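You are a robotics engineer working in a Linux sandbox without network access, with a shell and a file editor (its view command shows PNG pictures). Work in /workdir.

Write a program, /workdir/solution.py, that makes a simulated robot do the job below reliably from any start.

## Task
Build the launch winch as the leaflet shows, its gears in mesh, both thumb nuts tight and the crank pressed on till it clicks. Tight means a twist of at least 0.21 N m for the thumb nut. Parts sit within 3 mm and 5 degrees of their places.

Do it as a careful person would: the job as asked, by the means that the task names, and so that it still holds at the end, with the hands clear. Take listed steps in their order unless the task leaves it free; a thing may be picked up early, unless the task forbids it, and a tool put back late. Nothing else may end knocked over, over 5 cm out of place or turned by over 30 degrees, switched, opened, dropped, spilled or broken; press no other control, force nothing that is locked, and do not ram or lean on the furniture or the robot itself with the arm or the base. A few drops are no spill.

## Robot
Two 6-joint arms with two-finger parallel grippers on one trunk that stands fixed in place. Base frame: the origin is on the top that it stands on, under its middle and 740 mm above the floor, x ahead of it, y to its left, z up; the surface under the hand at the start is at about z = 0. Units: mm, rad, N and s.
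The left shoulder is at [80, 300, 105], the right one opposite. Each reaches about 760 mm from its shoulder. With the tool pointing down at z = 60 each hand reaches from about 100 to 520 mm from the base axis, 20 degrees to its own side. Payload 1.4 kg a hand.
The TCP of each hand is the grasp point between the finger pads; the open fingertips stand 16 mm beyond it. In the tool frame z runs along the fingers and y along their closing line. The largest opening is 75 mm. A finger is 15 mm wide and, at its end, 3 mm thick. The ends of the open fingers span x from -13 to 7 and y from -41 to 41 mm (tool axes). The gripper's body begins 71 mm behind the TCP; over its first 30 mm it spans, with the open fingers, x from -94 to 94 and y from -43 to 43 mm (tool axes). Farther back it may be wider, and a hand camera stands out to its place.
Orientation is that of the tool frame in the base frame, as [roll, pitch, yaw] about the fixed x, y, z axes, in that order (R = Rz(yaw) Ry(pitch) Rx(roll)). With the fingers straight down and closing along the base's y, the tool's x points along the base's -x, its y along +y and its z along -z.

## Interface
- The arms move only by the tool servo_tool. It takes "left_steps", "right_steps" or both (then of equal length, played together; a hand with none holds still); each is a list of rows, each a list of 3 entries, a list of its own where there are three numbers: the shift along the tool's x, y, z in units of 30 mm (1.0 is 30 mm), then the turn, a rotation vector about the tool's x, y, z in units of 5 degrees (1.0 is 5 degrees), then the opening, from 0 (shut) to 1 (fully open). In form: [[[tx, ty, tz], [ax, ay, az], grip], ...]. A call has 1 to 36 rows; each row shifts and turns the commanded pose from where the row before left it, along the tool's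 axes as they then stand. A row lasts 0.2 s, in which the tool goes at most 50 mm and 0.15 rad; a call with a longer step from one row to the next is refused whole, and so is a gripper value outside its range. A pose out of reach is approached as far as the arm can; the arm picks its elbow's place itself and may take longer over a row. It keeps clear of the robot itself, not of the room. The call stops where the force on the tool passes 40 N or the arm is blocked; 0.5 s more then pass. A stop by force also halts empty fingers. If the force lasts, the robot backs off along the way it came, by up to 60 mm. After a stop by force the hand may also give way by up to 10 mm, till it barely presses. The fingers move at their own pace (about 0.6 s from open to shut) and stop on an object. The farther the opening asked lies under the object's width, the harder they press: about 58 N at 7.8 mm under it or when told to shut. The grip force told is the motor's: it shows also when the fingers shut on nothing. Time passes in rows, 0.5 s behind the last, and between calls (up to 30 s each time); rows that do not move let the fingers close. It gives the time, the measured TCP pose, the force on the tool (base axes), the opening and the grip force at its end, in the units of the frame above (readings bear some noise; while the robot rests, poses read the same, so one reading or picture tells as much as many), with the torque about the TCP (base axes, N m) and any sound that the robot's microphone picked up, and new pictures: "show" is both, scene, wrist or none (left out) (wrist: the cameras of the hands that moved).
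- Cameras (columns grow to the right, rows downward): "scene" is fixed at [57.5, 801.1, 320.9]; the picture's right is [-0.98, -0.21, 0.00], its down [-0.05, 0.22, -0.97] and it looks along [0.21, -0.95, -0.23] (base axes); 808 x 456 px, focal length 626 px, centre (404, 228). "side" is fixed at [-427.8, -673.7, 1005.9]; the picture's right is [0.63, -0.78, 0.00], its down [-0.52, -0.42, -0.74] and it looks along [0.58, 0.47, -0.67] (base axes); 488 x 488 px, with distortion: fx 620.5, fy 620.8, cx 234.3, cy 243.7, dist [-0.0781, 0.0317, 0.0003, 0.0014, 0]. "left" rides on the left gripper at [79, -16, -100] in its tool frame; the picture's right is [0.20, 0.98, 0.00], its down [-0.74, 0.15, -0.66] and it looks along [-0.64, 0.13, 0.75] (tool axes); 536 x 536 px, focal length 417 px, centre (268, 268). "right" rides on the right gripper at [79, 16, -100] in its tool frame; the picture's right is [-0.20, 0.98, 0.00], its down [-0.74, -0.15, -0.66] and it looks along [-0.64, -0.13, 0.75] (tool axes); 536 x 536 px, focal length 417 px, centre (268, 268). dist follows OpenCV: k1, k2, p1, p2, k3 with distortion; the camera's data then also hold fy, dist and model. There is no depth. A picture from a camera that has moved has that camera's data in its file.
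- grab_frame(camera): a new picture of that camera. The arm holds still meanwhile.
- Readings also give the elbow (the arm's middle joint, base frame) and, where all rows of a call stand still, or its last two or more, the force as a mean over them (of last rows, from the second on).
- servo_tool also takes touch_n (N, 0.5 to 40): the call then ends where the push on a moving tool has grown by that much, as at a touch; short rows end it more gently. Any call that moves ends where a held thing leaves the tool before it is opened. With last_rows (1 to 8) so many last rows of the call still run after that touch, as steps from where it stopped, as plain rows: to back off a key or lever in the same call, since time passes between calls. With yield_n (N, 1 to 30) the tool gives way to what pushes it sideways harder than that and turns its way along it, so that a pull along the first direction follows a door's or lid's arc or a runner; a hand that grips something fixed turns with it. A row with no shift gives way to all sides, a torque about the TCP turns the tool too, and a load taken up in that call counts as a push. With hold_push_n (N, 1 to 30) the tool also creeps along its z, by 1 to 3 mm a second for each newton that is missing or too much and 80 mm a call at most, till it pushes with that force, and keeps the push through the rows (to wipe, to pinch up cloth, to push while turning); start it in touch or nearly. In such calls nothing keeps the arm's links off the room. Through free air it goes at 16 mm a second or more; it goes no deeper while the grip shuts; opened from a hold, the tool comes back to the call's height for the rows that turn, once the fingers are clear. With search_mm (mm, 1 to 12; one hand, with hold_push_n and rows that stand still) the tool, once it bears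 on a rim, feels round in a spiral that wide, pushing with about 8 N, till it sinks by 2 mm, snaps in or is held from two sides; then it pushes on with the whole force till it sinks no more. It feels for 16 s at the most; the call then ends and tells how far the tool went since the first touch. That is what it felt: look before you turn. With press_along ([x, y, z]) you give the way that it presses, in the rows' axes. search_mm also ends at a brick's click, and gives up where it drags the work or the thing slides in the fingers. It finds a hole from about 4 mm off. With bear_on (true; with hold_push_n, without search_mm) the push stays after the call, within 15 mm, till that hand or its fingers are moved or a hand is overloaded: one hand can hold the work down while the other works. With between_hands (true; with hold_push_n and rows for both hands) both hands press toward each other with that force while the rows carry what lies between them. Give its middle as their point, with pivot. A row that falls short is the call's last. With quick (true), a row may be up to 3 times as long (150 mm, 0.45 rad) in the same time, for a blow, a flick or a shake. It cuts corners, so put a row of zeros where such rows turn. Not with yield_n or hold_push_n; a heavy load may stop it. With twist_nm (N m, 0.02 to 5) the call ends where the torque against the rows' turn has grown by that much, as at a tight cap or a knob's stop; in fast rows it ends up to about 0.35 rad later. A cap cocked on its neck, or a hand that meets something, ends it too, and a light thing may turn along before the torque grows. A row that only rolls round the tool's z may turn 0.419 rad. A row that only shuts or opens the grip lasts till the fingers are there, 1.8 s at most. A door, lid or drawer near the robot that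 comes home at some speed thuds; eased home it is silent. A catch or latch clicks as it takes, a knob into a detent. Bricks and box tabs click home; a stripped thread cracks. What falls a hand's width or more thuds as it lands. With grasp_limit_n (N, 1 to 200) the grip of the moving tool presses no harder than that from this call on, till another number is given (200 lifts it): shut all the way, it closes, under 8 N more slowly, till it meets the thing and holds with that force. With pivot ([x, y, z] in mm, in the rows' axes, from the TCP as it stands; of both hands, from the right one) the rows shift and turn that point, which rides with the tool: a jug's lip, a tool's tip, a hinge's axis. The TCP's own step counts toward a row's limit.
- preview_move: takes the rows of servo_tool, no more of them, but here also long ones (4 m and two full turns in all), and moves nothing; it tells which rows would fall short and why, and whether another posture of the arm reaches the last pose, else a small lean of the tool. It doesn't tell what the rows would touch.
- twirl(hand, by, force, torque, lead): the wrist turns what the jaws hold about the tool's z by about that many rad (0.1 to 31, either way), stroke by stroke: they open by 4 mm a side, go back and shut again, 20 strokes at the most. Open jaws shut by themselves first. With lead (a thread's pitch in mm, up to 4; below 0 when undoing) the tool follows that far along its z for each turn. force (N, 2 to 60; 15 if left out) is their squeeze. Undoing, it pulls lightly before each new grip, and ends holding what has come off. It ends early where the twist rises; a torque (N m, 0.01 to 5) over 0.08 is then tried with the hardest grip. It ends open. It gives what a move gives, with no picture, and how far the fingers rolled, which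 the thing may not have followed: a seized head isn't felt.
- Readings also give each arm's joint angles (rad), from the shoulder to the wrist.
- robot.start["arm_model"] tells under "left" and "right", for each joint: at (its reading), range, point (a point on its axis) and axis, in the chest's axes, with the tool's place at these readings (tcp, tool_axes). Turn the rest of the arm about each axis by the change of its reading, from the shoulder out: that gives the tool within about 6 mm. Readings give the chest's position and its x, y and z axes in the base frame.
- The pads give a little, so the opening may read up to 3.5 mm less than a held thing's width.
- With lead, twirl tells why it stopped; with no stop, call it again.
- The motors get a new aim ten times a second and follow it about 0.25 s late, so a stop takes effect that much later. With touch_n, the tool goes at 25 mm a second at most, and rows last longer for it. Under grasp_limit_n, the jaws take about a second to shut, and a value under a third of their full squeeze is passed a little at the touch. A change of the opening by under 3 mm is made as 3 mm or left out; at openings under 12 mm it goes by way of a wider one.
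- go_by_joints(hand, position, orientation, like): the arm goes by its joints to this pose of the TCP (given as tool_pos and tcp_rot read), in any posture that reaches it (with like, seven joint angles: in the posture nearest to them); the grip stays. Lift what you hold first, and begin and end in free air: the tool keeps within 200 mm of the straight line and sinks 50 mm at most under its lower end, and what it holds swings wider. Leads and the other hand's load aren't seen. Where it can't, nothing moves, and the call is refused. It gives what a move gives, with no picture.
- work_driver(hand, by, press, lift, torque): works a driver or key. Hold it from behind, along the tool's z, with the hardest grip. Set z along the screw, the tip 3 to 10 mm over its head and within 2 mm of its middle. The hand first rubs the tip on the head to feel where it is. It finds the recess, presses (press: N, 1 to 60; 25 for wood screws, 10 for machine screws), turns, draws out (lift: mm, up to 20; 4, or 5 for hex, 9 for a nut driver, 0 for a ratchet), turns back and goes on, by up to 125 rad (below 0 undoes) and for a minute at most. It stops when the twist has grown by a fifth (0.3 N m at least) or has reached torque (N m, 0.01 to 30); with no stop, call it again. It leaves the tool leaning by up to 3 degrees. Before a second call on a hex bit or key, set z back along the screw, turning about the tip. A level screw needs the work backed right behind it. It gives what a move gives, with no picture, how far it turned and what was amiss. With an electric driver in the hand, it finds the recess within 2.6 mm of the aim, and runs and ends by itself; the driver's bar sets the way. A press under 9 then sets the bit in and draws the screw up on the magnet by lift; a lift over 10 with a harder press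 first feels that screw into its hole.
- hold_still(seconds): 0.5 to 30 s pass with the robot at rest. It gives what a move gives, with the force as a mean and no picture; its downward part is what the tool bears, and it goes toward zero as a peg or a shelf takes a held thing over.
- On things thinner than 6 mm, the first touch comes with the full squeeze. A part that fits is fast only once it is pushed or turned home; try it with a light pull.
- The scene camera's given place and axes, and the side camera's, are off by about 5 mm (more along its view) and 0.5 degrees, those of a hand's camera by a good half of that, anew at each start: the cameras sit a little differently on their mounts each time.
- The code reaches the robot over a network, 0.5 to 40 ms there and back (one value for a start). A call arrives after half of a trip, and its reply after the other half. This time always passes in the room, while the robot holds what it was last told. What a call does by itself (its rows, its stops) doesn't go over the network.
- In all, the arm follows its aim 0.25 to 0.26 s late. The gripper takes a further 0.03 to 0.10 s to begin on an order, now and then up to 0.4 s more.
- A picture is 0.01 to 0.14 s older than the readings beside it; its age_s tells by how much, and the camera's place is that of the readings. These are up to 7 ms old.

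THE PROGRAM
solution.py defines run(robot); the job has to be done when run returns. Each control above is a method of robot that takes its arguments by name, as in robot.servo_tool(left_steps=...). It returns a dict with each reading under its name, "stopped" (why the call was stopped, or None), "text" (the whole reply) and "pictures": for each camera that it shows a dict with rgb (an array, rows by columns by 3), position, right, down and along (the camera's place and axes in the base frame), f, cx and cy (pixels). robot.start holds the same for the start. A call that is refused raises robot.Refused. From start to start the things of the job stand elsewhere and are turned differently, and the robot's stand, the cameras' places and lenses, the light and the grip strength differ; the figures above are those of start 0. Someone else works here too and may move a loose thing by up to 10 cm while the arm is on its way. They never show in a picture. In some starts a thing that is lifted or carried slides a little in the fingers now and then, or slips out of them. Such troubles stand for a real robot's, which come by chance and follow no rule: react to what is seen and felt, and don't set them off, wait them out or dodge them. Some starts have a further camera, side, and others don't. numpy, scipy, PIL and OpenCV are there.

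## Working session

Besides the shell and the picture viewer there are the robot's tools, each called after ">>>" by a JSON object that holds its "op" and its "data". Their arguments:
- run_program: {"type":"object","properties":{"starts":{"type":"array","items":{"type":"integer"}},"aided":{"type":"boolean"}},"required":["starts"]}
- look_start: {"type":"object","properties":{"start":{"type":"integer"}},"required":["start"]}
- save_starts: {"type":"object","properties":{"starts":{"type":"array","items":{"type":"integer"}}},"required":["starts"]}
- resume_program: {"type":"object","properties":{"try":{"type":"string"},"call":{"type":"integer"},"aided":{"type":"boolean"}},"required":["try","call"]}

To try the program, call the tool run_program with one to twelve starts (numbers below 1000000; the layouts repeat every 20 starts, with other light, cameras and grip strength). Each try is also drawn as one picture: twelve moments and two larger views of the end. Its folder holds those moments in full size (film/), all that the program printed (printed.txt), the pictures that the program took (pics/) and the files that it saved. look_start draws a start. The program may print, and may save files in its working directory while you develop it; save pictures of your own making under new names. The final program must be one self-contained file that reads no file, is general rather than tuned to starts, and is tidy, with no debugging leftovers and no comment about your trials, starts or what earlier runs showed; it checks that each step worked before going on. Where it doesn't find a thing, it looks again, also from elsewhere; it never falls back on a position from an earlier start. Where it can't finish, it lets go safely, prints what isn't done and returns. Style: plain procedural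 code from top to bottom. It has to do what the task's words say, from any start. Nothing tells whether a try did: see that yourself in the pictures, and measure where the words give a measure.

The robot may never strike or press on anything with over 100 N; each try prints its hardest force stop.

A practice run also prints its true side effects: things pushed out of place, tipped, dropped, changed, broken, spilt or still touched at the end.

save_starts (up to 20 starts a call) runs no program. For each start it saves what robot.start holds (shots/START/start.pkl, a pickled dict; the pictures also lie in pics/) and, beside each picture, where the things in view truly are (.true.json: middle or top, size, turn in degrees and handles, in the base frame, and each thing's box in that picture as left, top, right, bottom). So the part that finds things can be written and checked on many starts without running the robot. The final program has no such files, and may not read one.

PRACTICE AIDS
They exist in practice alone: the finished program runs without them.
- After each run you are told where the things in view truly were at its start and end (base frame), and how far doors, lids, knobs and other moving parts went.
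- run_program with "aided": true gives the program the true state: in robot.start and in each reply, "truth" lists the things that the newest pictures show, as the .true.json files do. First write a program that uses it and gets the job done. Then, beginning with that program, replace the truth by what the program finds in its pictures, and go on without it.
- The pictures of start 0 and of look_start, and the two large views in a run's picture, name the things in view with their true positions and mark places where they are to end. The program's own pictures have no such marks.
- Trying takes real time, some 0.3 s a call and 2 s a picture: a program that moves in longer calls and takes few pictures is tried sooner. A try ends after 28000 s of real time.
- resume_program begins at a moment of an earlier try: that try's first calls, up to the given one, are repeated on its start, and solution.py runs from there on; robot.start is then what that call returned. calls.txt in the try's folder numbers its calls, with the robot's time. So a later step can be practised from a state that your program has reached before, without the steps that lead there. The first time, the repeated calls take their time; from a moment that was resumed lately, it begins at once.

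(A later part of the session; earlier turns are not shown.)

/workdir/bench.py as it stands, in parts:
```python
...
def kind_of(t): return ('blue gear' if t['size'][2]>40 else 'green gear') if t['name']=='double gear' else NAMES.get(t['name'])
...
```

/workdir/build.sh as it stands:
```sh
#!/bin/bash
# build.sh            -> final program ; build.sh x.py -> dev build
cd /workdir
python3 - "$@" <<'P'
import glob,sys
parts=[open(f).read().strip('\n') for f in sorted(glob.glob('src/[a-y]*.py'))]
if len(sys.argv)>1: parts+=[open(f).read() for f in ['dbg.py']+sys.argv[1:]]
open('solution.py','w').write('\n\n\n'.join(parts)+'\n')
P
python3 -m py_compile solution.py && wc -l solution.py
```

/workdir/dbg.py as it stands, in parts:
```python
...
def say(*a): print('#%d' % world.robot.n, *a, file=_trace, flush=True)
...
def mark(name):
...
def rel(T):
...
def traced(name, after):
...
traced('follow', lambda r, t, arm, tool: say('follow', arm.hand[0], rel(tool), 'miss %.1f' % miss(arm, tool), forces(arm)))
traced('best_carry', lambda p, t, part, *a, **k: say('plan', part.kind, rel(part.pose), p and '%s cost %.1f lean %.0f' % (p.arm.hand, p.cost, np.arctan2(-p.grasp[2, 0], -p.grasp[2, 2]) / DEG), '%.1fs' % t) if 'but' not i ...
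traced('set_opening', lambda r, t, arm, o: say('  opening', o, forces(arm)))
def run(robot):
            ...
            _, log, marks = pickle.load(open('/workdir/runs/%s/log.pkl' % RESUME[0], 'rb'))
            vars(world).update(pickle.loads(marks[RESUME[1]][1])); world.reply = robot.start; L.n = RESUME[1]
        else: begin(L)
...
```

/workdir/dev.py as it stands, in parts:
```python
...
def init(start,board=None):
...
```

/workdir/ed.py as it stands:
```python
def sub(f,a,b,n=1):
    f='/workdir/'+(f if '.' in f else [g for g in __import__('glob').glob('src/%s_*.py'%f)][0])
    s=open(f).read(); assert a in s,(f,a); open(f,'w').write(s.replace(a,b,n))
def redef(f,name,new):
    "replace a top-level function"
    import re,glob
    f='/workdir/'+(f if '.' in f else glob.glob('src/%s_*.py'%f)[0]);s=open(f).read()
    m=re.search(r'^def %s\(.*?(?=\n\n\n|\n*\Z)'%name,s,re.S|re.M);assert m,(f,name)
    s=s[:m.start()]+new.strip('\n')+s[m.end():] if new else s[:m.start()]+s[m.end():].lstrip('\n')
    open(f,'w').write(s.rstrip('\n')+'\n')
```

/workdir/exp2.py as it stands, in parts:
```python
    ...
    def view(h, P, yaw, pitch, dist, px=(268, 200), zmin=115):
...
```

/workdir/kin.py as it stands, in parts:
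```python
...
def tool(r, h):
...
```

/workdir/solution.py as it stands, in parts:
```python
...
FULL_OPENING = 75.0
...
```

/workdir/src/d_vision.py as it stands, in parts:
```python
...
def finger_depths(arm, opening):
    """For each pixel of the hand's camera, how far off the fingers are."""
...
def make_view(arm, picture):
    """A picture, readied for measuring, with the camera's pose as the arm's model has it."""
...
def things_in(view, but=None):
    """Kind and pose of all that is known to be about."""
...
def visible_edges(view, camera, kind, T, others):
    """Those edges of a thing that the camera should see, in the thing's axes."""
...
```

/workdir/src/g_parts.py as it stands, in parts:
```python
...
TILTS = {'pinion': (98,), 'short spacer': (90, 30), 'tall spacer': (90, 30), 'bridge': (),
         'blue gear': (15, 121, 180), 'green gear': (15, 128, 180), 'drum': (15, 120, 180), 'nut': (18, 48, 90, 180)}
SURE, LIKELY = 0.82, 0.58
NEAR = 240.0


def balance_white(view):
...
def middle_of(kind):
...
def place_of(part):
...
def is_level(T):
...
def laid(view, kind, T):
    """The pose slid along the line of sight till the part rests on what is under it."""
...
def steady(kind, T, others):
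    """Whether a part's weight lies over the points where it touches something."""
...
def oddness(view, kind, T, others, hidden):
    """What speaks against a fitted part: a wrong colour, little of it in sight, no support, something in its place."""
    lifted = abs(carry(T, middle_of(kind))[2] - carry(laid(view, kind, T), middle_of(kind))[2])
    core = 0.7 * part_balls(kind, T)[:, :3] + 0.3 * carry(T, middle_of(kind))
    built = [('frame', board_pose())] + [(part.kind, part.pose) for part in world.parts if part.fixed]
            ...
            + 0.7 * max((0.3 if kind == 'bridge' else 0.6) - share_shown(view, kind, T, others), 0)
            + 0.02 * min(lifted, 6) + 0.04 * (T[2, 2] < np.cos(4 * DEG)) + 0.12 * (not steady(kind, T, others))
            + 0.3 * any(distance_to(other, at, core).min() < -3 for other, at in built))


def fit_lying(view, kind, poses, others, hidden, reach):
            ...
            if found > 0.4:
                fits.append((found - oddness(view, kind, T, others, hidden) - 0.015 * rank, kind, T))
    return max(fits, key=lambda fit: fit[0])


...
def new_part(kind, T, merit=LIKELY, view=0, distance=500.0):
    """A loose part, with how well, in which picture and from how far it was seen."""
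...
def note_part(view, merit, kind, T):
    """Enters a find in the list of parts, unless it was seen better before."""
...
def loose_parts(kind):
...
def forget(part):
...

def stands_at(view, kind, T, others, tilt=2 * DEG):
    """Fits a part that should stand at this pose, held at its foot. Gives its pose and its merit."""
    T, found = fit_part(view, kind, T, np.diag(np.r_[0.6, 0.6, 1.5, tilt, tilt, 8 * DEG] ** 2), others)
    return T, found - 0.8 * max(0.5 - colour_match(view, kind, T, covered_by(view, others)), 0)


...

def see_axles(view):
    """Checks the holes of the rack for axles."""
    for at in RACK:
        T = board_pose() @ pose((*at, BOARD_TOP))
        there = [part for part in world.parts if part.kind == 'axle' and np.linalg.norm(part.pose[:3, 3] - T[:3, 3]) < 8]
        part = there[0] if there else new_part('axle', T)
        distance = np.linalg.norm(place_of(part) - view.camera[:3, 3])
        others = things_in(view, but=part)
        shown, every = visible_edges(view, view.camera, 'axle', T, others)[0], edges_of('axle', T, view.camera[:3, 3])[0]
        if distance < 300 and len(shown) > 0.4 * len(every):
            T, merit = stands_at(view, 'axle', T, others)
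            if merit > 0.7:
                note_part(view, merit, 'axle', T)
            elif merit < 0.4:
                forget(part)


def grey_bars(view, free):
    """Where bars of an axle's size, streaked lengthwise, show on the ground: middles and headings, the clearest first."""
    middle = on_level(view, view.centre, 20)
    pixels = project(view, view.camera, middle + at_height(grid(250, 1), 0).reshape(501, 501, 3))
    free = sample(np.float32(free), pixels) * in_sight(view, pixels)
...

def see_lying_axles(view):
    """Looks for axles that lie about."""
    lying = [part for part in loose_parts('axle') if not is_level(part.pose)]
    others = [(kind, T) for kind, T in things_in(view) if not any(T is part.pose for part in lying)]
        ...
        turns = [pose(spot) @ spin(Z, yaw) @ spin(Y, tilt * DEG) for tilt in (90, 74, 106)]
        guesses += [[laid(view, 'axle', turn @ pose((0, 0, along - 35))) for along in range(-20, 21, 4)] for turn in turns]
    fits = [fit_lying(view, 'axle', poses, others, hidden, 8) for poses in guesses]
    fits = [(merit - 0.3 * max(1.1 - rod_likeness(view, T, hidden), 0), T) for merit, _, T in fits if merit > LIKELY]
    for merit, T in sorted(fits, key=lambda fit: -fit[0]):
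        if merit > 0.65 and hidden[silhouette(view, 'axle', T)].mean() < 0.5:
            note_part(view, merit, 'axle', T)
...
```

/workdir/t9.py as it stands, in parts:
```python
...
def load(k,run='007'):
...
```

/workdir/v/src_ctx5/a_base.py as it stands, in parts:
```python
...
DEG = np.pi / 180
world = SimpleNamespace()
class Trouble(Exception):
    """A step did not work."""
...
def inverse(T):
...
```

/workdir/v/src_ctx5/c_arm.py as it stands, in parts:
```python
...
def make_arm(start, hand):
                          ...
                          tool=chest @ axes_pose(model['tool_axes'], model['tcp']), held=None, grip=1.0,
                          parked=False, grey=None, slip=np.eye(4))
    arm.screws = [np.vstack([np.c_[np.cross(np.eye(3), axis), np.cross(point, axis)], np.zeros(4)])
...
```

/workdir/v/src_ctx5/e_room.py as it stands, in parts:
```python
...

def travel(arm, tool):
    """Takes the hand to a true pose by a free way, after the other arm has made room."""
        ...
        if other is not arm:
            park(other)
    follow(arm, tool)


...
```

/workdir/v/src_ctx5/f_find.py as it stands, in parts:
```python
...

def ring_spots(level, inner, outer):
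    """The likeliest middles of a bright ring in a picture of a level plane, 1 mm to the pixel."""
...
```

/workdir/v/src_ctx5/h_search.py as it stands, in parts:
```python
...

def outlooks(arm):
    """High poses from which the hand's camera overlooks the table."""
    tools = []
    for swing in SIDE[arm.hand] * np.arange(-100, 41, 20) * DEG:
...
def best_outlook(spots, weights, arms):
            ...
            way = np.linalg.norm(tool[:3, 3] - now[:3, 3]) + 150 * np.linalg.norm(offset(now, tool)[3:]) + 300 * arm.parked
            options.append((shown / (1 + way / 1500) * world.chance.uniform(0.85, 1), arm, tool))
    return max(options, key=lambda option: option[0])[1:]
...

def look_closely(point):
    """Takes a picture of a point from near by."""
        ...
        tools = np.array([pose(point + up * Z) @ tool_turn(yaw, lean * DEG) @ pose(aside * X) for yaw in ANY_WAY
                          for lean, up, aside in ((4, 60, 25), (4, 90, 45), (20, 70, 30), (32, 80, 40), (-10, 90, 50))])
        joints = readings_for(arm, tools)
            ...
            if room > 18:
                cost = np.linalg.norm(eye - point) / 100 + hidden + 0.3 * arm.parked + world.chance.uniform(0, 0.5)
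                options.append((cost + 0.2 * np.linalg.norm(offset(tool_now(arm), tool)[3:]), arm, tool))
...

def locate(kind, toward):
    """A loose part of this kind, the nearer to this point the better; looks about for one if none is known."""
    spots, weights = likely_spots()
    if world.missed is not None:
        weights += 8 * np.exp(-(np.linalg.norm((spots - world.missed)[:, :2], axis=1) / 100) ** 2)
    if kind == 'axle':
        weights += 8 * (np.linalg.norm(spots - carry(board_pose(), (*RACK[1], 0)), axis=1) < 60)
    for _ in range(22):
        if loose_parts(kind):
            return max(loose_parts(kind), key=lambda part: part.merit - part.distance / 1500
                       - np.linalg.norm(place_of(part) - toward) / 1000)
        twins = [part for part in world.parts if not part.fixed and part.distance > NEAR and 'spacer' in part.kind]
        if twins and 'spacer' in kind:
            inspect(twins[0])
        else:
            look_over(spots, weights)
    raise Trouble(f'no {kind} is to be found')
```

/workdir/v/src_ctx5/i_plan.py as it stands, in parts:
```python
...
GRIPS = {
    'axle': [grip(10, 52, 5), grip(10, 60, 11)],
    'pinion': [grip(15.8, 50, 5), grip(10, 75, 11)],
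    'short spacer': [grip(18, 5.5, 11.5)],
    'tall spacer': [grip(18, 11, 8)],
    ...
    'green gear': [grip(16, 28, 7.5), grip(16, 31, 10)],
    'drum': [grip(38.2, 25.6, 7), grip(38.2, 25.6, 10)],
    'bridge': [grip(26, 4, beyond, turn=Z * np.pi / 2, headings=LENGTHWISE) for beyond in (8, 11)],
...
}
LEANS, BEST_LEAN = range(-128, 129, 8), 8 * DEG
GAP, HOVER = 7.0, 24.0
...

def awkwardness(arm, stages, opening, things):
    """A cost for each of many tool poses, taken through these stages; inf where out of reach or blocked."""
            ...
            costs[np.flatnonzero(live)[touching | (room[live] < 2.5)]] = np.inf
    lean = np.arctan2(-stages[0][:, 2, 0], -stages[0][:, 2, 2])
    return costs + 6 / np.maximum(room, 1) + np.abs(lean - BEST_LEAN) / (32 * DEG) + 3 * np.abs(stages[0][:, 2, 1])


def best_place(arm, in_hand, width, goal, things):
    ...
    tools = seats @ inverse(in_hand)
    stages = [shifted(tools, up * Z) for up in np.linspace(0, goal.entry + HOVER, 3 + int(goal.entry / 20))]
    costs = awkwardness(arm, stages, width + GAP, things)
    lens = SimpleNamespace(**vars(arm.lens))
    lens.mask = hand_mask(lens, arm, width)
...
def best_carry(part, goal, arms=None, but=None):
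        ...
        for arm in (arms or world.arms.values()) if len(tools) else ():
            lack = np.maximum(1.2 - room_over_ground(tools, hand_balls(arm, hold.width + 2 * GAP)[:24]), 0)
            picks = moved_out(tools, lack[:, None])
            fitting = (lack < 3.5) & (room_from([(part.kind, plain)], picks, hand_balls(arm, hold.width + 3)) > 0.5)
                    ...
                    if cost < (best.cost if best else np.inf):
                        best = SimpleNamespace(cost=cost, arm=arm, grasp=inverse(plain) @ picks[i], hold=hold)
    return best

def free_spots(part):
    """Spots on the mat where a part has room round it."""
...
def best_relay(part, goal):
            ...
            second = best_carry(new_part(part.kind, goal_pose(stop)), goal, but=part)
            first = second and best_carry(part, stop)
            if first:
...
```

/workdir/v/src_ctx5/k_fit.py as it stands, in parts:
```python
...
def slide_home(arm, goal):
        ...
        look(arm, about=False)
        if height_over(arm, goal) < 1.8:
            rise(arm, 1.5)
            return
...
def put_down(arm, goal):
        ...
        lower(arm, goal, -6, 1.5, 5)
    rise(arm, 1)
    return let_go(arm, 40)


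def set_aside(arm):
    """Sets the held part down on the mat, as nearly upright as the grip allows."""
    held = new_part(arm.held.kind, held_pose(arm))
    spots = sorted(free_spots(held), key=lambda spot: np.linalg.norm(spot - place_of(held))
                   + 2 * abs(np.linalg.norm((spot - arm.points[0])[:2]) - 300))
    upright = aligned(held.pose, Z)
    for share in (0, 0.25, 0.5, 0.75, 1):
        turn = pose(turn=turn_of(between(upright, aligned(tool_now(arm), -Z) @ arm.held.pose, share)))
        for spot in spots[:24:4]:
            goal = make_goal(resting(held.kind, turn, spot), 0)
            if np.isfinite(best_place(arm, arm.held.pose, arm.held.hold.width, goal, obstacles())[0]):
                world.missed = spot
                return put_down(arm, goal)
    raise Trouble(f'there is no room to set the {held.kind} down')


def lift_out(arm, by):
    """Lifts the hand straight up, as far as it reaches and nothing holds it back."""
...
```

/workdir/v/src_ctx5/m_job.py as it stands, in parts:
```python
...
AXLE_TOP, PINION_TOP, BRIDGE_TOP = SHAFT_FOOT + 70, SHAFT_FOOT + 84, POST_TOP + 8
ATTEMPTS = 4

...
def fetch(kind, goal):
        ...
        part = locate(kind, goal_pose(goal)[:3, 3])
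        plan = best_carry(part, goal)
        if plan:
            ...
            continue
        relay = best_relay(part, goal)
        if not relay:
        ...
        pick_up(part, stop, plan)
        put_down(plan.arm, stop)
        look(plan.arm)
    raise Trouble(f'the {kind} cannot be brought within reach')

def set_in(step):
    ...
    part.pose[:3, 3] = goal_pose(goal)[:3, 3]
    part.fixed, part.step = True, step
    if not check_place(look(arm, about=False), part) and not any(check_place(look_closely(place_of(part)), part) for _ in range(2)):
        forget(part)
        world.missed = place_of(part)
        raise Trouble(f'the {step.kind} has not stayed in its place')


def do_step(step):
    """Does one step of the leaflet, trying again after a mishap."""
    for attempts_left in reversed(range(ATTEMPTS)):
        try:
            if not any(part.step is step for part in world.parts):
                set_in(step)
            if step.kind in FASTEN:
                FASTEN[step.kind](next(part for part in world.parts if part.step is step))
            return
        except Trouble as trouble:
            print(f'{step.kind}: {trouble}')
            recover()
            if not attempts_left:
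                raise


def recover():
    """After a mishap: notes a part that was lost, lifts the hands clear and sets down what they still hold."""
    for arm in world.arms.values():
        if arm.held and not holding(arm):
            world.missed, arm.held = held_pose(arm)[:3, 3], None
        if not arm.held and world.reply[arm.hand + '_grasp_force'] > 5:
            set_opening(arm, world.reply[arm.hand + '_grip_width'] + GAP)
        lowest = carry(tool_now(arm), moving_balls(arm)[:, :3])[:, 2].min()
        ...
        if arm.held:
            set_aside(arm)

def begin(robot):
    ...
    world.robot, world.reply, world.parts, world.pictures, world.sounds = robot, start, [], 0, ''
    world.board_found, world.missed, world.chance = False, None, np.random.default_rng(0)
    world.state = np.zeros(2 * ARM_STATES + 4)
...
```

```bash
cd /workdir && export OMP_NUM_THREADS=1 && python3 - <<'P'
from ed import *
sub('g',"""    lifted = abs(carry(T, middle_of(kind))[2] - carry(laid(view, kind, T), middle_of(kind))[2])
""","""    lying = laid(view, kind, T)
""")
sub('g',"""0.02 * min(lifted, 6) + 0.04 * (T[2, 2] < np.cos(4 * DEG)) + 0.12 * (not steady(kind, T, others))""",
"""0.02 * min(abs(T[2, 3] - lying[2, 3]), 6) + 0.04 * (T[2, 2] < np.cos(4 * DEG)) + 0.12 * (not steady(kind, lying, others))""")
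sub('g',"""fits.append((found - oddness(view, kind, T, others, hidden) - 0.015 * rank, kind, T))""",
"""fits.append((found + FAINT.get(kind, 0) - oddness(view, kind, T, others, hidden) - 0.015 * rank, kind, T))""")
sub('g',"""SURE, LIKELY = 0.82, 0.58
""","""SURE, LIKELY = 0.82, 0.58
# The share of a part's edges that are black on black.
FAINT = {'crank': 0.12}
""")
sub('g',"""    return T, found - 0.8 * max(0.5 -""","""    return T, found + FAINT.get(kind, 0) - 0.8 * max(0.5 -""")

# planning: tolerance at the fingertips, flips, barred poses
sub('i',"grip(18, 5.5, 11.5)","grip(18, 6.3, 11.5)")
sub('i',"'axle': [grip(10, 52, 5), grip(10, 60, 11)],","'axle': [grip(10, 52, 5), grip(10, 60, 11), grip(10, 42, 11)],")
sub('i',"'pinion': [grip(15.8, 50, 5), grip(10, 75, 11)],","'pinion': [grip(15.8, 50, 5), grip(10, 75, 11), grip(15.8, 45, 11)],")
sub('i',"LEANS, BEST_LEAN = range(-128, 129, 8), 8 * DEG","LEANS, BEST_LEAN = range(-176, 181, 8), 8 * DEG\nEITHER_WAY_UP = ('axle', 'short spacer', 'tall spacer')")
sub('i','''def awkwardness(''','''def tips_lack(arm, tools, opening, things):
    """How much higher these tool poses have to be for the fingertips to clear what is under them."""
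    tips = hand_balls(arm, opening)[:24]
    return np.maximum(1.2 - np.minimum(room_over_ground(tools, tips), room_from(things, tools, tips)), 0)


def awkwardness(''')
sub('i',"""    lean = np.arctan2(-stages[0][:, 2, 0], -stages[0][:, 2, 2])
""","""    lean = np.arctan2(-stages[0][:, 2, 0], -stages[0][:, 2, 2])
    costs += sum(setback(arm, tools) for tools in (stages[0], stages[-1]))
""")
sub('i',"""    stages = [shifted(tools, up * Z) for up in np.linspace(0, goal.entry + HOVER, 3 + int(goal.entry / 20))]
    costs = awkwardness(arm, stages, width + GAP, things)
""","""    lack = np.minimum(tips_lack(arm, tools, width + GAP, things), 4.0)
    stages = [shifted(tools, up * Z) for up in np.linspace(0, goal.entry + HOVER, 3 + int(goal.entry / 20))]
    stages[0][:, 2, 3] += lack
    costs = awkwardness(arm, stages, width + GAP, things) + lack / 2
""")
sub('i',"""            lack = np.maximum(1.2 - room_over_ground(tools, hand_balls(arm, hold.width + 2 * GAP)[:24]), 0)
""","""            lack = tips_lack(arm, tools, hold.width + 2 * GAP, things)
""")
sub('i','''def free_spots(''','''def plan_carry(part, goal, arms=None, but=None):
    """The best carry; a lying part whose ends are alike is taken to lie whichever way round suits better."""
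    plan = best_carry(part, goal, arms, but)
    if part.kind in EITHER_WAY_UP and abs(part.pose[2, 2]) < 0.7:
        twin = new_part(part.kind, part.pose @ pose(2 * middle_of(part.kind), np.pi * X))
        other = best_carry(twin, goal, arms, but or part)
        if other and (not plan or other.cost < plan.cost):
            plan = other
    return plan


def free_spots(''')
sub('i',"best = SimpleNamespace(cost=cost, arm=arm, grasp=inverse(plain) @ picks[i], hold=hold)","best = SimpleNamespace(cost=cost, arm=arm, tool=picks[i], pose=part.pose, hold=hold)")
sub('i',"first = second and best_carry(part, stop)","first = second and plan_carry(part, stop)")
sub('m',"plan = best_carry(part, goal)","plan = plan_carry(part, goal)")
sub('e','''def travel(''','''def setback(arm, tools):
    """For each tool pose, a cost for being like one at which this arm has failed."""
    costs = np.zeros(len(tools))
    for failed in arm.failures:
        alike = (tools[:, :3, :3] * failed[:3, :3]).sum((1, 2)) > 1 + 2 * np.cos(25 * DEG)
        costs += 2.0 * (alike & (np.linalg.norm(tools[:, :3, 3] - failed[:3, 3], axis=1) < 50))
    return costs


def travel(''')
sub('e',"""            park(other)
    follow(arm, tool)""","""            park(other)
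    world.aim = arm, tool
    follow(arm, tool)""")
sub('c',"parked=False, grey=None, slip=np.eye(4))","parked=False, grey=None, slip=np.eye(4), failures=[])")
sub('h',"options.append((shown / (1 + way / 1500) * world","options.append((shown / (1 + way / 1500 + setback(arm, tool[None])[0]) * world")
sub('h',"for lean, up, aside in ((4, 60, 25), (4, 90, 45), (20, 70, 30), (32, 80, 40), (-10, 90, 50))])","for lean, up, aside in CLOSE_LOOKS])")
sub('h',"def look_closely(","def look_closely(")
sub('h',"""

def outlooks(arm):""","""

# How far the tool leans, how high over a point it is and how far short of it, for a close look.
CLOSE_LOOKS = ((4, 60, 25), (4, 90, 45), (20, 70, 30), (32, 80, 40), (-10, 90, 50), (10, 130, 80), (25, 130, 100))


def outlooks(arm):""")
sub('h',"+ hidden + 0.3 * arm.parked + world","+ hidden + 0.3 * arm.parked + setback(arm, tool[None])[0] + world")

redef('j','pick_up','''
def reach_down(arm, tool):
    """Brings the open fingers round a part, feeling their way."""
    glide(arm, moved_out(tool, 28))
    for out in (12, 4, 0, 0):
        if miss(arm, tool) > 1.0 and feel(arm, moved_out(tool, out), 4, 9):
            rise(arm, 2.5)
            if miss(arm, tool) > 6:
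                raise Trouble('the fingers met something over the part')
            break
    if world.reply[arm.hand + '_contact_force'][2] > 3.5:
        rise(arm, 2)


def close_on(arm, part, hold):
    """Shuts the fingers on a part, a second time if the picture doesn't show it square between them."""
    for last in (False, True):
        in_hand = centred(inverse(tool_now(arm)) @ part.pose, hold)[1]
        arm.held = SimpleNamespace(kind=part.kind, pose=in_hand, taken=in_hand, hold=hold, found=0.0,
                                   fingers=finger_depths(arm, hold.width))
        set_opening(arm, 0)
        if not holding(arm):
            raise Trouble(f'the {part.kind} is not in the fingers')
        look(arm, about=False)
        if last or arm.held.found + FAINT.get(part.kind, 0) > 0.61:
            return
        set_opening(arm, hold.width + GAP)


def pick_up(part, goal, plan):
    """Takes a part by the planned grasp, after a close look, and lifts it clear."""
    arm, kind = plan.arm, part.kind
    for _ in range(4):
        arm.grip = (plan.hold.width + 2 * GAP + 16) / FULL_OPENING
        travel(arm, moved_out(plan.tool, 40))
        part = seen_again(look(arm), part)
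        plan = plan_carry(part, goal, [arm]) if part.kind == kind else None
        if plan is None:
            raise Trouble(f'the {kind} cannot be taken as it lies')
        if miss(arm, moved_out(plan.tool, 40)) < 20:
            break
    else:
        raise Trouble(f'the {kind} does not hold still')
    part.pose, arm.grip = plan.pose, (plan.hold.width + 2 * GAP) / FULL_OPENING
    reach_down(arm, plan.tool)
    forget(part)
    close_on(arm, part, plan.hold)
    for out, pace in ((18, 6), (22, 12)):
        glide(arm, moved_out(tool_now(arm), out), pace)
    if not holding(arm):
        raise Trouble(f'the {kind} has left the fingers')
''')
sub('k',"""        if height_over(arm, goal) < 1.8:
""","""        lack = tips_lack(arm, tool_over_here(arm, goal, 0)[None], arm.held.hold.width, obstacles())[0]
        if height_over(arm, goal) < 1.8 + min(max(lack - 1, 0), 4):
""")
sub('j',"""            see_axles(view)
""","""            see_axles(view)
            if world.axle_lost:
                see_lying_axles(view)
""")
sub('m',"""            world.missed, arm.held = held_pose(arm)[:3, 3], None
""","""            world.axle_lost |= arm.held.kind == 'axle'
            world.missed, arm.held = held_pose(arm)[:3, 3], None
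""")
sub('m',"world.board_found, world.missed, world.chance = False, None, np.random.default_rng(0)","world.board_found, world.axle_lost, world.missed, world.aim = False, False, None, None\n    world.chance = np.random.default_rng(0)")
P
sed -i "s/np.arctan2(-p.grasp\[2, 0\], -p.grasp\[2, 2\])/np.arctan2(-p.tool[2, 0], -p.tool[2, 2])/; s/^traced('best_carry'/traced('plan_carry'/" dbg.py; grep -n "grasp" src/*.py dbg.py | head
```

```text
src/i_plan.py:43:    """A part's pose without the turn about its own axis, where that doesn't matter for a grasp."""
src/j_hands.py:135:    """Takes a part by the planned grasp, after a close look, and lifts it clear."""
src/m_job.py:99:        if not arm.held and world.reply[arm.hand + '_grasp_force'] > 5:
```

```bash
cd /workdir && export OMP_NUM_THREADS=1 && python3 - <<'P'
from ed import *
sub('i',"'drum': [grip(38.2, 25.6, 7), grip(38.2, 25.6, 10)],","'drum': [grip(38.2, 25.6, 7), grip(38.2, 25.6, 10), grip(30.2, 16, 9)],")
sub('i',"EITHER_WAY_UP = ('axle', 'short spacer', 'tall spacer')","""EITHER_WAY_UP = ('axle', 'short spacer', 'tall spacer')
# From what tilt, in degrees, a part surely settles on its foot when it is let go.
SETTLES = {'blue gear': 48, 'green gear': 52, 'drum': 48, 'nut': 20, 'short spacer': 35}""")
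redef('i','best_relay','''
def stopovers(part, spot, outward):
    """Ways to set a part down on a free spot: each a goal, and the pose that the part then settles in."""
    def tilted(tilt, way):
        T = resting(part.kind, spin(Z, outward + way) @ spin(Y, tilt * DEG), spot)
        return make_goal(T, 0, headings=(0,))

    if part.kind == 'bridge':
        rest = board_pose() @ pose(BRIDGE_REST)
        return [(make_goal(rest, 0, (0,), 2 * np.pi), rest)]
    stops = [(make_goal(pose(spot), 0), pose(spot))] if part.kind not in ('axle', 'crank') else []
    lying = pose(turn=turn_of(plain_pose(part)))
    for way in (0, np.pi) if lying[2, 2] < 0.7 else ():
        if part.kind in SETTLES:
            stops.append((tilted(SETTLES[part.kind], way), pose(spot)))
        if part.kind != 'crank' and lying[2, 2] < -0.8:
            stops.append((tilted(TILTS[part.kind][-2], way), None))
        else:
            T = resting(part.kind, spin(Z, outward + way - heading(lying[:3, 2])) @ lying, spot)
            stops.append((make_goal(T, 0, (0,), 2 * np.pi * (part.kind == 'crank')), T))
    return stops


def best_relay(part, goal):
    """A carry to a free spot from where the part can go on to its goal, and that spot's goal; or None."""
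    def reach(point):
        return np.array([np.linalg.norm((point - arm.points[0])[:2]) for arm in world.arms.values()])

    def stretch(spot):
        ends = place_of(part), goal_pose(goal)[:3, 3]
        return sum(np.maximum(reach(spot), reach(end)).min() + 0.3 * abs(reach(spot)[reach(end).argmin()] - 320)
                   for end in ends) + 0.1 * np.linalg.norm(spot - ends[0])

    foot = list(world.arms.values())[reach(goal_pose(goal)[:3, 3]).argmin()].points[0]
    tried, relays = [], []
    for spot in sorted(free_spots(part), key=stretch):
        if len(tried) == 8 or len(tried) > 1 and any(cost < 50 for cost, _, _ in relays):
            break
        if any(np.linalg.norm(spot - other) < 55 for other in tried):
            continue
        tried.append(spot)
        for stop, settled in stopovers(part, spot, heading(spot - foot)):
            first = plan_carry(part, stop)
            second = first and settled is not None and plan_carry(new_part(part.kind, settled), goal, but=part)
            if first:
                nearer = second or settled is None or is_level(settled) and not is_level(part.pose) or len(tried) < 3
                relays += [(first.cost + (2 * second.cost if second else 100 + 10 * stop.at[2, 2] ** 2 * 0), first, stop)] if nearer else []
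    return min(relays, key=lambda relay: relay[0])[1:] if relays else None
''')
sub('i',"""                nearer = second or settled is None or is_level(settled) and not is_level(part.pose) or len(tried) < 3
                relays += [(first.cost + (2 * second.cost if second else 100 + 10 * stop.at[2, 2] ** 2 * 0), first, stop)] if nearer else []
""","""                tilt = 1.0 if settled is None else 1.1 - settled[2, 2]
                relays.append((first.cost + (2 * second.cost if second else 100 + 20 * tilt + stretch(spot) / 20), first, stop))
""")
sub('i',"'''A carry to a free spot from where the part can go on to its goal, and that spot's goal; or None.'''".replace("'''",'"""'),'''"""A carry to a free spot from where the part can go on to its goal or is nearer to that, and the spot's goal; or None."""''')
redef('k','set_aside','''
def set_aside(arm):
    """Sets the held part down on the mat, as nearly upright as the grip allows."""
    held = new_part(arm.held.kind, held_pose(arm))
    spots = sorted(free_spots(held), key=lambda spot: np.linalg.norm(spot - place_of(held))
                   + 2 * abs(np.linalg.norm((spot - arm.points[0])[:2]) - 300))
    upright, hanging = aligned(held.pose, Z), aligned(tool_now(arm), -Z) @ arm.held.pose
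    if held.kind == 'bridge':
        goals = [stop for stop, _ in stopovers(held, None, 0)]
    else:
        goals = [make_goal(resting(held.kind, pose(turn=turn_of(between(upright, hanging, share))), spot), 0)
                 for share in (0, 0.25, 0.5, 0.75, 1) for spot in spots[:24:4]]
    for goal in goals:
        if np.isfinite(best_place(arm, arm.held.pose, arm.held.hold.width, goal, obstacles())[0]):
            return put_down(arm, goal)
    raise Trouble(f'there is no room to set the {held.kind} down')
''')
sub('k',"""    rise(arm, 1)
    return let_go(arm, 40)""","""    rise(arm, 1)
    world.axle_lost |= arm.held.kind == 'axle'
    world.missed = place_of(let_go(arm, 40))
    look(arm)""")
sub('m',"""        put_down(plan.arm, stop)
        look(plan.arm)
""","""        put_down(plan.arm, stop)
""")
redef('m','do_step','''
def do_step(step):
    """Does what is left of one step of the leaflet."""
    if not any(part.step is step for part in world.parts):
        set_in(step)
    if step.kind in FASTEN:
        FASTEN[step.kind](next(part for part in world.parts if part.step is step))


def persist(action, *arguments):
    """Does something, trying again after a mishap."""
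    for attempt in range(ATTEMPTS):
        try:
            if attempt:
                recover()
            return action(*arguments)
        except (Trouble, world.robot.Refused) as trouble:
            print(f'Trying again: {trouble}.')
            if world.aim:
                world.aim[0].failures.append(world.aim[1])
            world.aim = None
    raise Trouble('there were too many mishaps')
''')
sub('m','''    """After a mishap: notes a part that was lost, lifts the hands clear and sets down what they still hold."""
''','''    """After a mishap: notes a part that was lost, lifts the hands clear and sets down what they still hold."""
    allow_for_shift()
''')
sub('m',"ATTEMPTS = 4","ATTEMPTS = 8")
sub('f','''def ring_spots(''','''def allow_for_shift():
    """Lets the next pictures find the frame a little way off, as after a push."""
    world.doubt[-4:, -4:] += np.diag(np.square([1.0, 1.0, 0, 0.3 * DEG]))


def ring_spots(''')
open('src/m_job.py','a').write('''

def clear_away():
    for arm in world.arms.values():
        park(arm)


def run(robot):
    begin(robot)
    undone = list(STEPS)
    try:
        persist(get_bearings)
        persist(survey)
        while undone:
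            persist(do_step, undone[0])
            undone.pop(0)
        print('The winch is built.')
    except Trouble as trouble:
        print(f'Giving up, as {trouble}. Not done: ' + ', '.join(step.kind for step in undone))
    try:
        if undone:
            persist(recover)
        persist(clear_away)
    except Trouble:
        print('The hands could not be taken clear.')
''')
# axles standing anywhere, lost ones first
redef('g','see_axles','''
def see_axles(view):
    """Checks the holes of the rack for axles."""
    for at in RACK:
        T = board_pose() @ pose((*at, BOARD_TOP))
        there = [part for part in loose_parts('axle') if np.linalg.norm(place_of(part) - carry(T, middle_of('axle'))) < 8]
        part = there[0] if there else new_part('axle', T)
        distance = np.linalg.norm(place_of(part) - view.camera[:3, 3])
        others = things_in(view, but=part)
        shown, every = visible_edges(view, view.camera, 'axle', T, others)[0], edges_of('axle', T, view.camera[:3, 3])[0]
        if distance < 300 and len(shown) > 0.4 * len(every):
            T, merit = stands_at(view, 'axle', T, others, 0.6 if view.registered else 2.0)
            if merit > 0.7:
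                note_part(view, merit, 'axle', T)
            elif merit < 0.4 and view.registered:
                forget(part)


def in_rack(part):
    return is_level(part.pose) and min(np.linalg.norm(carry(inverse(board_pose()), place_of(part))[:2] - RACK, axis=1)) < 8
''')
sub('g',"def stands_at(view, kind, T, others, tilt=2 * DEG):","def stands_at(view, kind, T, others, play=0.6):")
sub('g',"np.r_[0.6, 0.6, 1.5, tilt, tilt, 8 * DEG]","np.r_[play, play, 1.5, 2 * DEG, 2 * DEG, 8 * DEG]")
sub('g','''def see_lying_axles(view):
    """Looks for axles that lie about."""
    lying = [part for part in loose_parts('axle') if not is_level(part.pose)]''','''def see_stray_axles(view):
    """Looks for axles that lie or stand outside the rack."""
    lying = [part for part in loose_parts('axle') if not in_rack(part)]''')
sub('g',"""for along in range(-20, 21, 4)] for turn in turns]
""","""for along in range(-20, 21, 4)] for turn in turns]
        away = unit((spot - view.camera[:3, 3]) * [1, 1, 0])
        if abs(wrapped(heading(away) - yaw, np.pi)) < 10 * DEG:
            guesses.append([laid(view, 'axle', pose(spot - back * away)) for back in range(0, 70, 4)])
""")
sub('j',"see_lying_axles","see_stray_axles")
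redef('h','locate','''
def locate(kind, toward):
    """A loose part of this kind, the nearer to this point the better; looks about for one if none is known."""
    spots, weights = likely_spots()
    if world.missed is not None:
        weights += 12 * np.exp(-(np.linalg.norm((spots - world.missed)[:, :2], axis=1) / 90) ** 2)
    if kind == 'axle' and not world.axle_lost:
        weights += 8 * (np.linalg.norm(spots - carry(board_pose(), (*RACK[1], 0)), axis=1) < 60)
    for looks in range(30):
        strayed = kind == 'axle' and world.axle_lost and sum(part.kind == kind for part in world.parts) < 3
        if loose_parts(kind) and not (strayed and looks < 5):
            return max(loose_parts(kind), key=lambda part: part.merit - part.distance / 1500
                       - np.linalg.norm(place_of(part) - toward) / 1000)
        twins = [part for part in world.parts if not part.fixed and part.distance > NEAR and 'spacer' in part.kind]
        if twins and 'spacer' in kind:
            inspect(twins[0])
        else:
            world.axle_lost |= kind == 'axle' and looks > 2
            weights += 0.02 * weights.max() * (looks % 10 == 9)
            look_over(spots, weights)
    raise Trouble(f'no {kind} is to be found')
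''')
sub('m',"""    part.fixed, part.step = True, step
""","""    part.fixed, part.step = True, step
    world.axle_lost &= sum(part.kind == 'axle' and (part.fixed or in_rack(part)) for part in world.parts) < 3
""")
sub('m',"""        world.missed = place_of(part)
        raise Trouble(f'the {step.kind} has not stayed in its place')""","""        world.missed = place_of(part)
        raise Trouble(f'the {step.kind} has not stayed in its place')""")
P
cat > x3.py <<'P'
LAST = 13
traced('check_place', lambda r, t, view, part, *a: say('check', part.kind, r, '%.2f' % part.merit, rel(part.pose)))
traced('tighten', lambda r, t, arm, free: say('tighten', r, free, twist_felt(arm)))
traced('grip_nut', lambda r, t, arm, *a: say('  grip_nut', rel(tool_now(arm)), twist_felt(arm)))
traced('set_in', lambda r, t, step: mark('set_in'))
traced('do_step', lambda r, t, step: None)
traced('recover', lambda r, t: mark('recovered'))
def job():
    if not hasattr(world, 'done'):
        persist(get_bearings); persist(survey); world.done = 0; mark('survey')
        for p in world.parts: say(p.kind, round(p.merit, 2), rel(p.pose))
    for p in world.parts:
        if p.step: p.step = next(s for s in STEPS if (s.kind, s.y) == (p.step.kind, p.step.y))
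    for step in STEPS[world.done:LAST]:
        say('=== STEP', step.kind, step.y)
        persist(do_step, step)
        world.done += 1; mark('done')
    persist(clear_away)
    print('ALL DONE')
P
cat t12.py | head -40
```

```text
from t9 import *
import dev
def scene(k):
    start=pickle.load(open(f'shots/{k}/start.pkl','rb'));init(start)
    D={}
    for f in glob.glob(f'shots/{k}/pics/*.true.json'):
        j=json.load(open(f));j=j if isinstance(j,list) else j.get('things',j)
        for t in j:D[(t['name'],tuple(t.get('centre',t.get('middle',()))))]=t
    TT=list(D.values());fr=([t['centre'] for t in TT if t['name']=='winch frame']+[np.array(t['centre'])-(35,0,0) for t in TT if t['name']=='winch board']+[{10:(235,-60,0),17:(235,-160,0),19:(235,-110,0)}.get(k)])[0]
    world.state[-4:-2]=fr[:2];world.board_found=True
    for a in world.arms.values():
        v=make_view(a,start['pictures'][a.hand]);a.lens=SimpleNamespace(size=v.size,focal=v.focal,centre=v.centre,mask=v.mask)
    for t in TT:
        kd=kind_of(t)
        if not kd:continue
        c=np.array(t['centre'],float);T=pose((*c[:2],0),Z*t['yaw']*DEG)
        if kd=='crank' and t['tilt']>45:T=T@spin(Y,12*DEG)@spin(X,np.pi/2)@pose((-9,0,-19))
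        elif kd=='bridge':T=pose((*c[:2],10))
        else:T=T@spin(Y,t['tilt']*DEG)
        P=part_balls(kd,T)[:,:3];T=shifted(T,Z*((10 if kd=='bridge' else 0)-(P[:,2]-ground_at(P)).min()))
        world.parts.append(new_part(kd,T))
    return fr
if __name__=='__main__':
  for k in map(int,sys.argv[1:]):
    fr=scene(k);t=time.time();out=[]
    B=board_pose()
    steps=[('axle',HOLES[i],11.6,15) for i in(1,2,3)]+[('pinion',57,11.6,15),('short spacer',-23,26.6,55),('tall spacer',-63,26.6,55),('blue gear',17,26.6,55),('green gear',-23,35.6,46),('drum',-63,44.6,37),('bridge',0,72.6,23),('nut',105,80.6,12),('nut',-105,80.6,12),('crank',57,83,13)]
    for kd,y,z,e in steps:
        g=make_goal(B@pose((0,y,z)),e)
        if kd=='bridge':g.headings=[0]
        if kd=='nut':g.leans=(0,);g.swing=np.array([-50,50])*DEG
        P=sorted([p for p in world.parts if p.kind==kd and not p.fixed],key=lambda p:np.linalg.norm(p.pose[:3,3]-goal_pose(g)[:3,3]))
        if not P:out.append(kd[:5]+'?');continue
        p=P[0];pl=best_carry(p,g);tag=''
        if not pl:
            r=best_relay(p,g);tag='RELAY';pl=r and r[0]
        if tag or kd=='crank' or not pl or pl.cost>4:out.append('%s %s'%(kd[:5],tag)+('%s%.0f/%.1f'%(pl.arm.hand[0],np.arctan2(-pl.grasp[2,0],-pl.grasp[2,2])/DEG,pl.cost) if pl else 'FAIL'))
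        p.pose=goal_pose(g);p.fixed=True
    print(k,fr[:2],'%.0fs'%(time.time()-t),' | '.join(out))
```

```bash
cd /workdir && export OMP_NUM_THREADS=1 && cat > t12.py <<'P'
from bench import *
def scene(k):
    start=pickle.load(open(f'shots/{k}/start.pkl','rb'));init(start);world.chance=np.random.default_rng(0)
    D={}
    for f in glob.glob(f'shots/{k}/pics/*.true.json'):
        j=json.load(open(f));j=j if isinstance(j,list) else j.get('things',j)
        for t in j:D[(t['name'],tuple(t.get('centre',t.get('middle',()))))]=t
    TT=list(D.values());fr=([t['centre'] for t in TT if t['name']=='winch frame']+[np.array(t['centre'])-(35,0,0) for t in TT if t['name']=='winch board']+[{10:(235,-60,0),17:(235,-160,0),19:(235,-110,0)}.get(k)])[0]
    world.state[-4:-2]=fr[:2];world.board_found=True
    for a in world.arms.values():
        v=make_view(a,start['pictures'][a.hand]);a.lens=SimpleNamespace(size=v.size,focal=v.focal,centre=v.centre,mask=v.mask)
    for t in TT:
        kd=kind_of(t)
        if not kd:continue
        c=np.array(t['centre'],float);T=pose((*c[:2],0),Z*t['yaw']*DEG)
        if kd=='crank' and t['tilt']>45:T=T@spin(Y,12*DEG)@spin(X,np.pi/2)@pose((-9,0,-19))
        elif kd=='bridge':T=pose((*c[:2],10))
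        else:T=T@spin(Y,t['tilt']*DEG)
        P=part_balls(kd,T)[:,:3];T=shifted(T,Z*((10 if kd=='bridge' else 0)-(P[:,2]-ground_at(P)).min()))
        world.parts.append(new_part(kd,T))
    return fr
def lean_of(pl): return np.arctan2(-pl.tool[2,0],-pl.tool[2,2])/DEG
def solve(p,g):
    out=''
    for _ in range(3):
        pl=plan_carry(p,g)
        if pl: return out+'%s%.0f/%.1f'%(pl.arm.hand[0],lean_of(pl),pl.cost),pl
        r=best_relay(p,g)
        if not r: break
        pl,stop=r;T=goal_pose(stop);tilt=np.arccos(T[2,2])/DEG;out+='%s%.0f>t%.0f>'%(pl.arm.hand[0],lean_of(pl),tilt)
        p.pose=pose((*T[:2,3],BOARD_TOP)) if tilt<SETTLES.get(p.kind,0)+1 else T
    return out+'FAIL',None
def fix(p,step,g): p.pose=goal_pose(g);p.fixed=True;p.step=step
def layout(k):
    fr=scene(k);t=time.time();out=[]
    for step in STEPS:
        g=goal_of(step);P=sorted(loose_parts(step.kind),key=lambda p:np.linalg.norm(p.pose[:3,3]-goal_pose(g)[:3,3]))
        if not P:out.append(step.kind[:5]+'?');p=new_part(step.kind,goal_pose(g));world.parts.append(p)
        else:
            p=P[0];s,pl=solve(p,g)
            if '>' in s or not pl or pl.cost>5 or step.kind=='crank':out.append(step.kind[:5]+' '+s)
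        fix(p,step,g)
        if step.kind=='nut':
            try: a,y=best_sweep(p,carry(board_pose(),(0,step.y,BRIDGE_TOP)));out+=['sweep%d'%len(y)] if len(y)<17 else []
            except Trouble: out.append('SWEEP FAIL')
    return '%d %s %.0fs '%(k,fr[:2],time.time()-t)+' | '.join(out)
if __name__=='__main__':
    from multiprocessing import Pool
    for s in Pool(2).imap(layout,list(map(int,sys.argv[1:])) or range(20)): print(s)
P
time python3 t12.py
```

```text
0 [285.0, -60.0] 5s tall ? | crank l26/7.0
1 [285.0, -160.0] 12s crank r14>t90>r-10/6.8
2 [285.0, -160.0] 7s crank l34/6.3
3 [285.0, -160.0] 7s crank l-18/8.2
4 [285.0, -60.0] 14s crank l8>t90>l-10/5.7
5 [285.0, -60.0] 5s crank r42/6.7
6 [285.0, 140.0] 6s crank l-10/8.9
7 [285.0, -260.0] 6s crank l-10/6.7
8 [285.0, -160.0] 6s crank r42/6.1
9 [285.0, -160.0] 5s green? | crank r42/6.1
10 [235. -60.] 6s tall  r-0/5.1 | crank l10/9.0
11 [285.0, -10.0] 6s crank l34/5.8
12 [285.0, -60.0] 5s crank l18/6.3
13 [285.0, -160.0] 13s crank r8>t90>r42/6.5
14 [285.0, -160.0] 13s crank r8>t90>r42/6.6
15 [285.0, -60.0] 6s crank l16/2.1
16 [285.0, -10.0] 12s crank l16>t90>l34/5.8
17 [ 235. -160.] 6s crank l26/5.9
18 [285.0, -10.0] 13s crank r8>t90>r-10/6.0
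19 [235.0, -110.0] 9s short FAIL | crank l26/5.9
real	1m23.035s
user	2m42.106s
sys	0m0.195s
```

```bash
cd /workdir && export OMP_NUM_THREADS=1 && python3 - <<'P'
from t12 import *
scene(19)
for p in world.parts: print(p.kind,rel(p.pose))
P
./build.sh x3.py; sed -i "s/^            vars(world).update(pickle.loads(marks\[RESUME\[1\]\]\[1\]));/            world.axle_lost = False; world.aim = None; vars(world).update(pickle.loads(marks[RESUME[1]][1])); [vars(a).setdefault('failures', []) for a in world.arms.values()];/" dbg.py; grep -n "MARK done" runs/015_start2/trace.txt | tail -2; grep -n "MARK done" runs/015_start13/trace.txt | tail -1
```

```text
axle [-60.0 250.0 6.9 | 0.0 0.0 yaw -90.0]
axle [-60.0 214.0 6.9 | 0.0 0.0 yaw -90.0]
axle [-60.0 178.0 6.9 | 0.0 0.0 yaw -90.0]
pinion [-164.0 236.0 -1.7 | 0.0 0.0 yaw 178.0]
short spacer [-70.0 -178.0 8.2 | 0.0 0.0 yaw -90.0]
tall spacer [-52.0 -220.0 8.2 | 0.0 0.0 yaw -114.0]
blue gear [79.0 -328.0 16.7 | -3.9 18.6 yaw 102.0]
green gear [72.0 269.0 7.8 | 0.0 0.0 yaw 100.0]
drum [15.0 -180.0 7.8 | 0.0 0.0 yaw -80.0]
bridge [123.0 0.0 18.1 | 0.0 0.0 yaw 0.0]
nut [-22.0 165.0 8.3 | 0.0 0.0 yaw 123.0]
nut [8.0 -297.0 8.3 | 0.0 0.0 yaw -43.0]
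crank [118.8 160.1 19.9 | -46.0 44.0 yaw -134.0]
2444 solution.py
401:#297 MARK done clock 523
438:#324 MARK done clock 562
481:#369 MARK done clock 690
```

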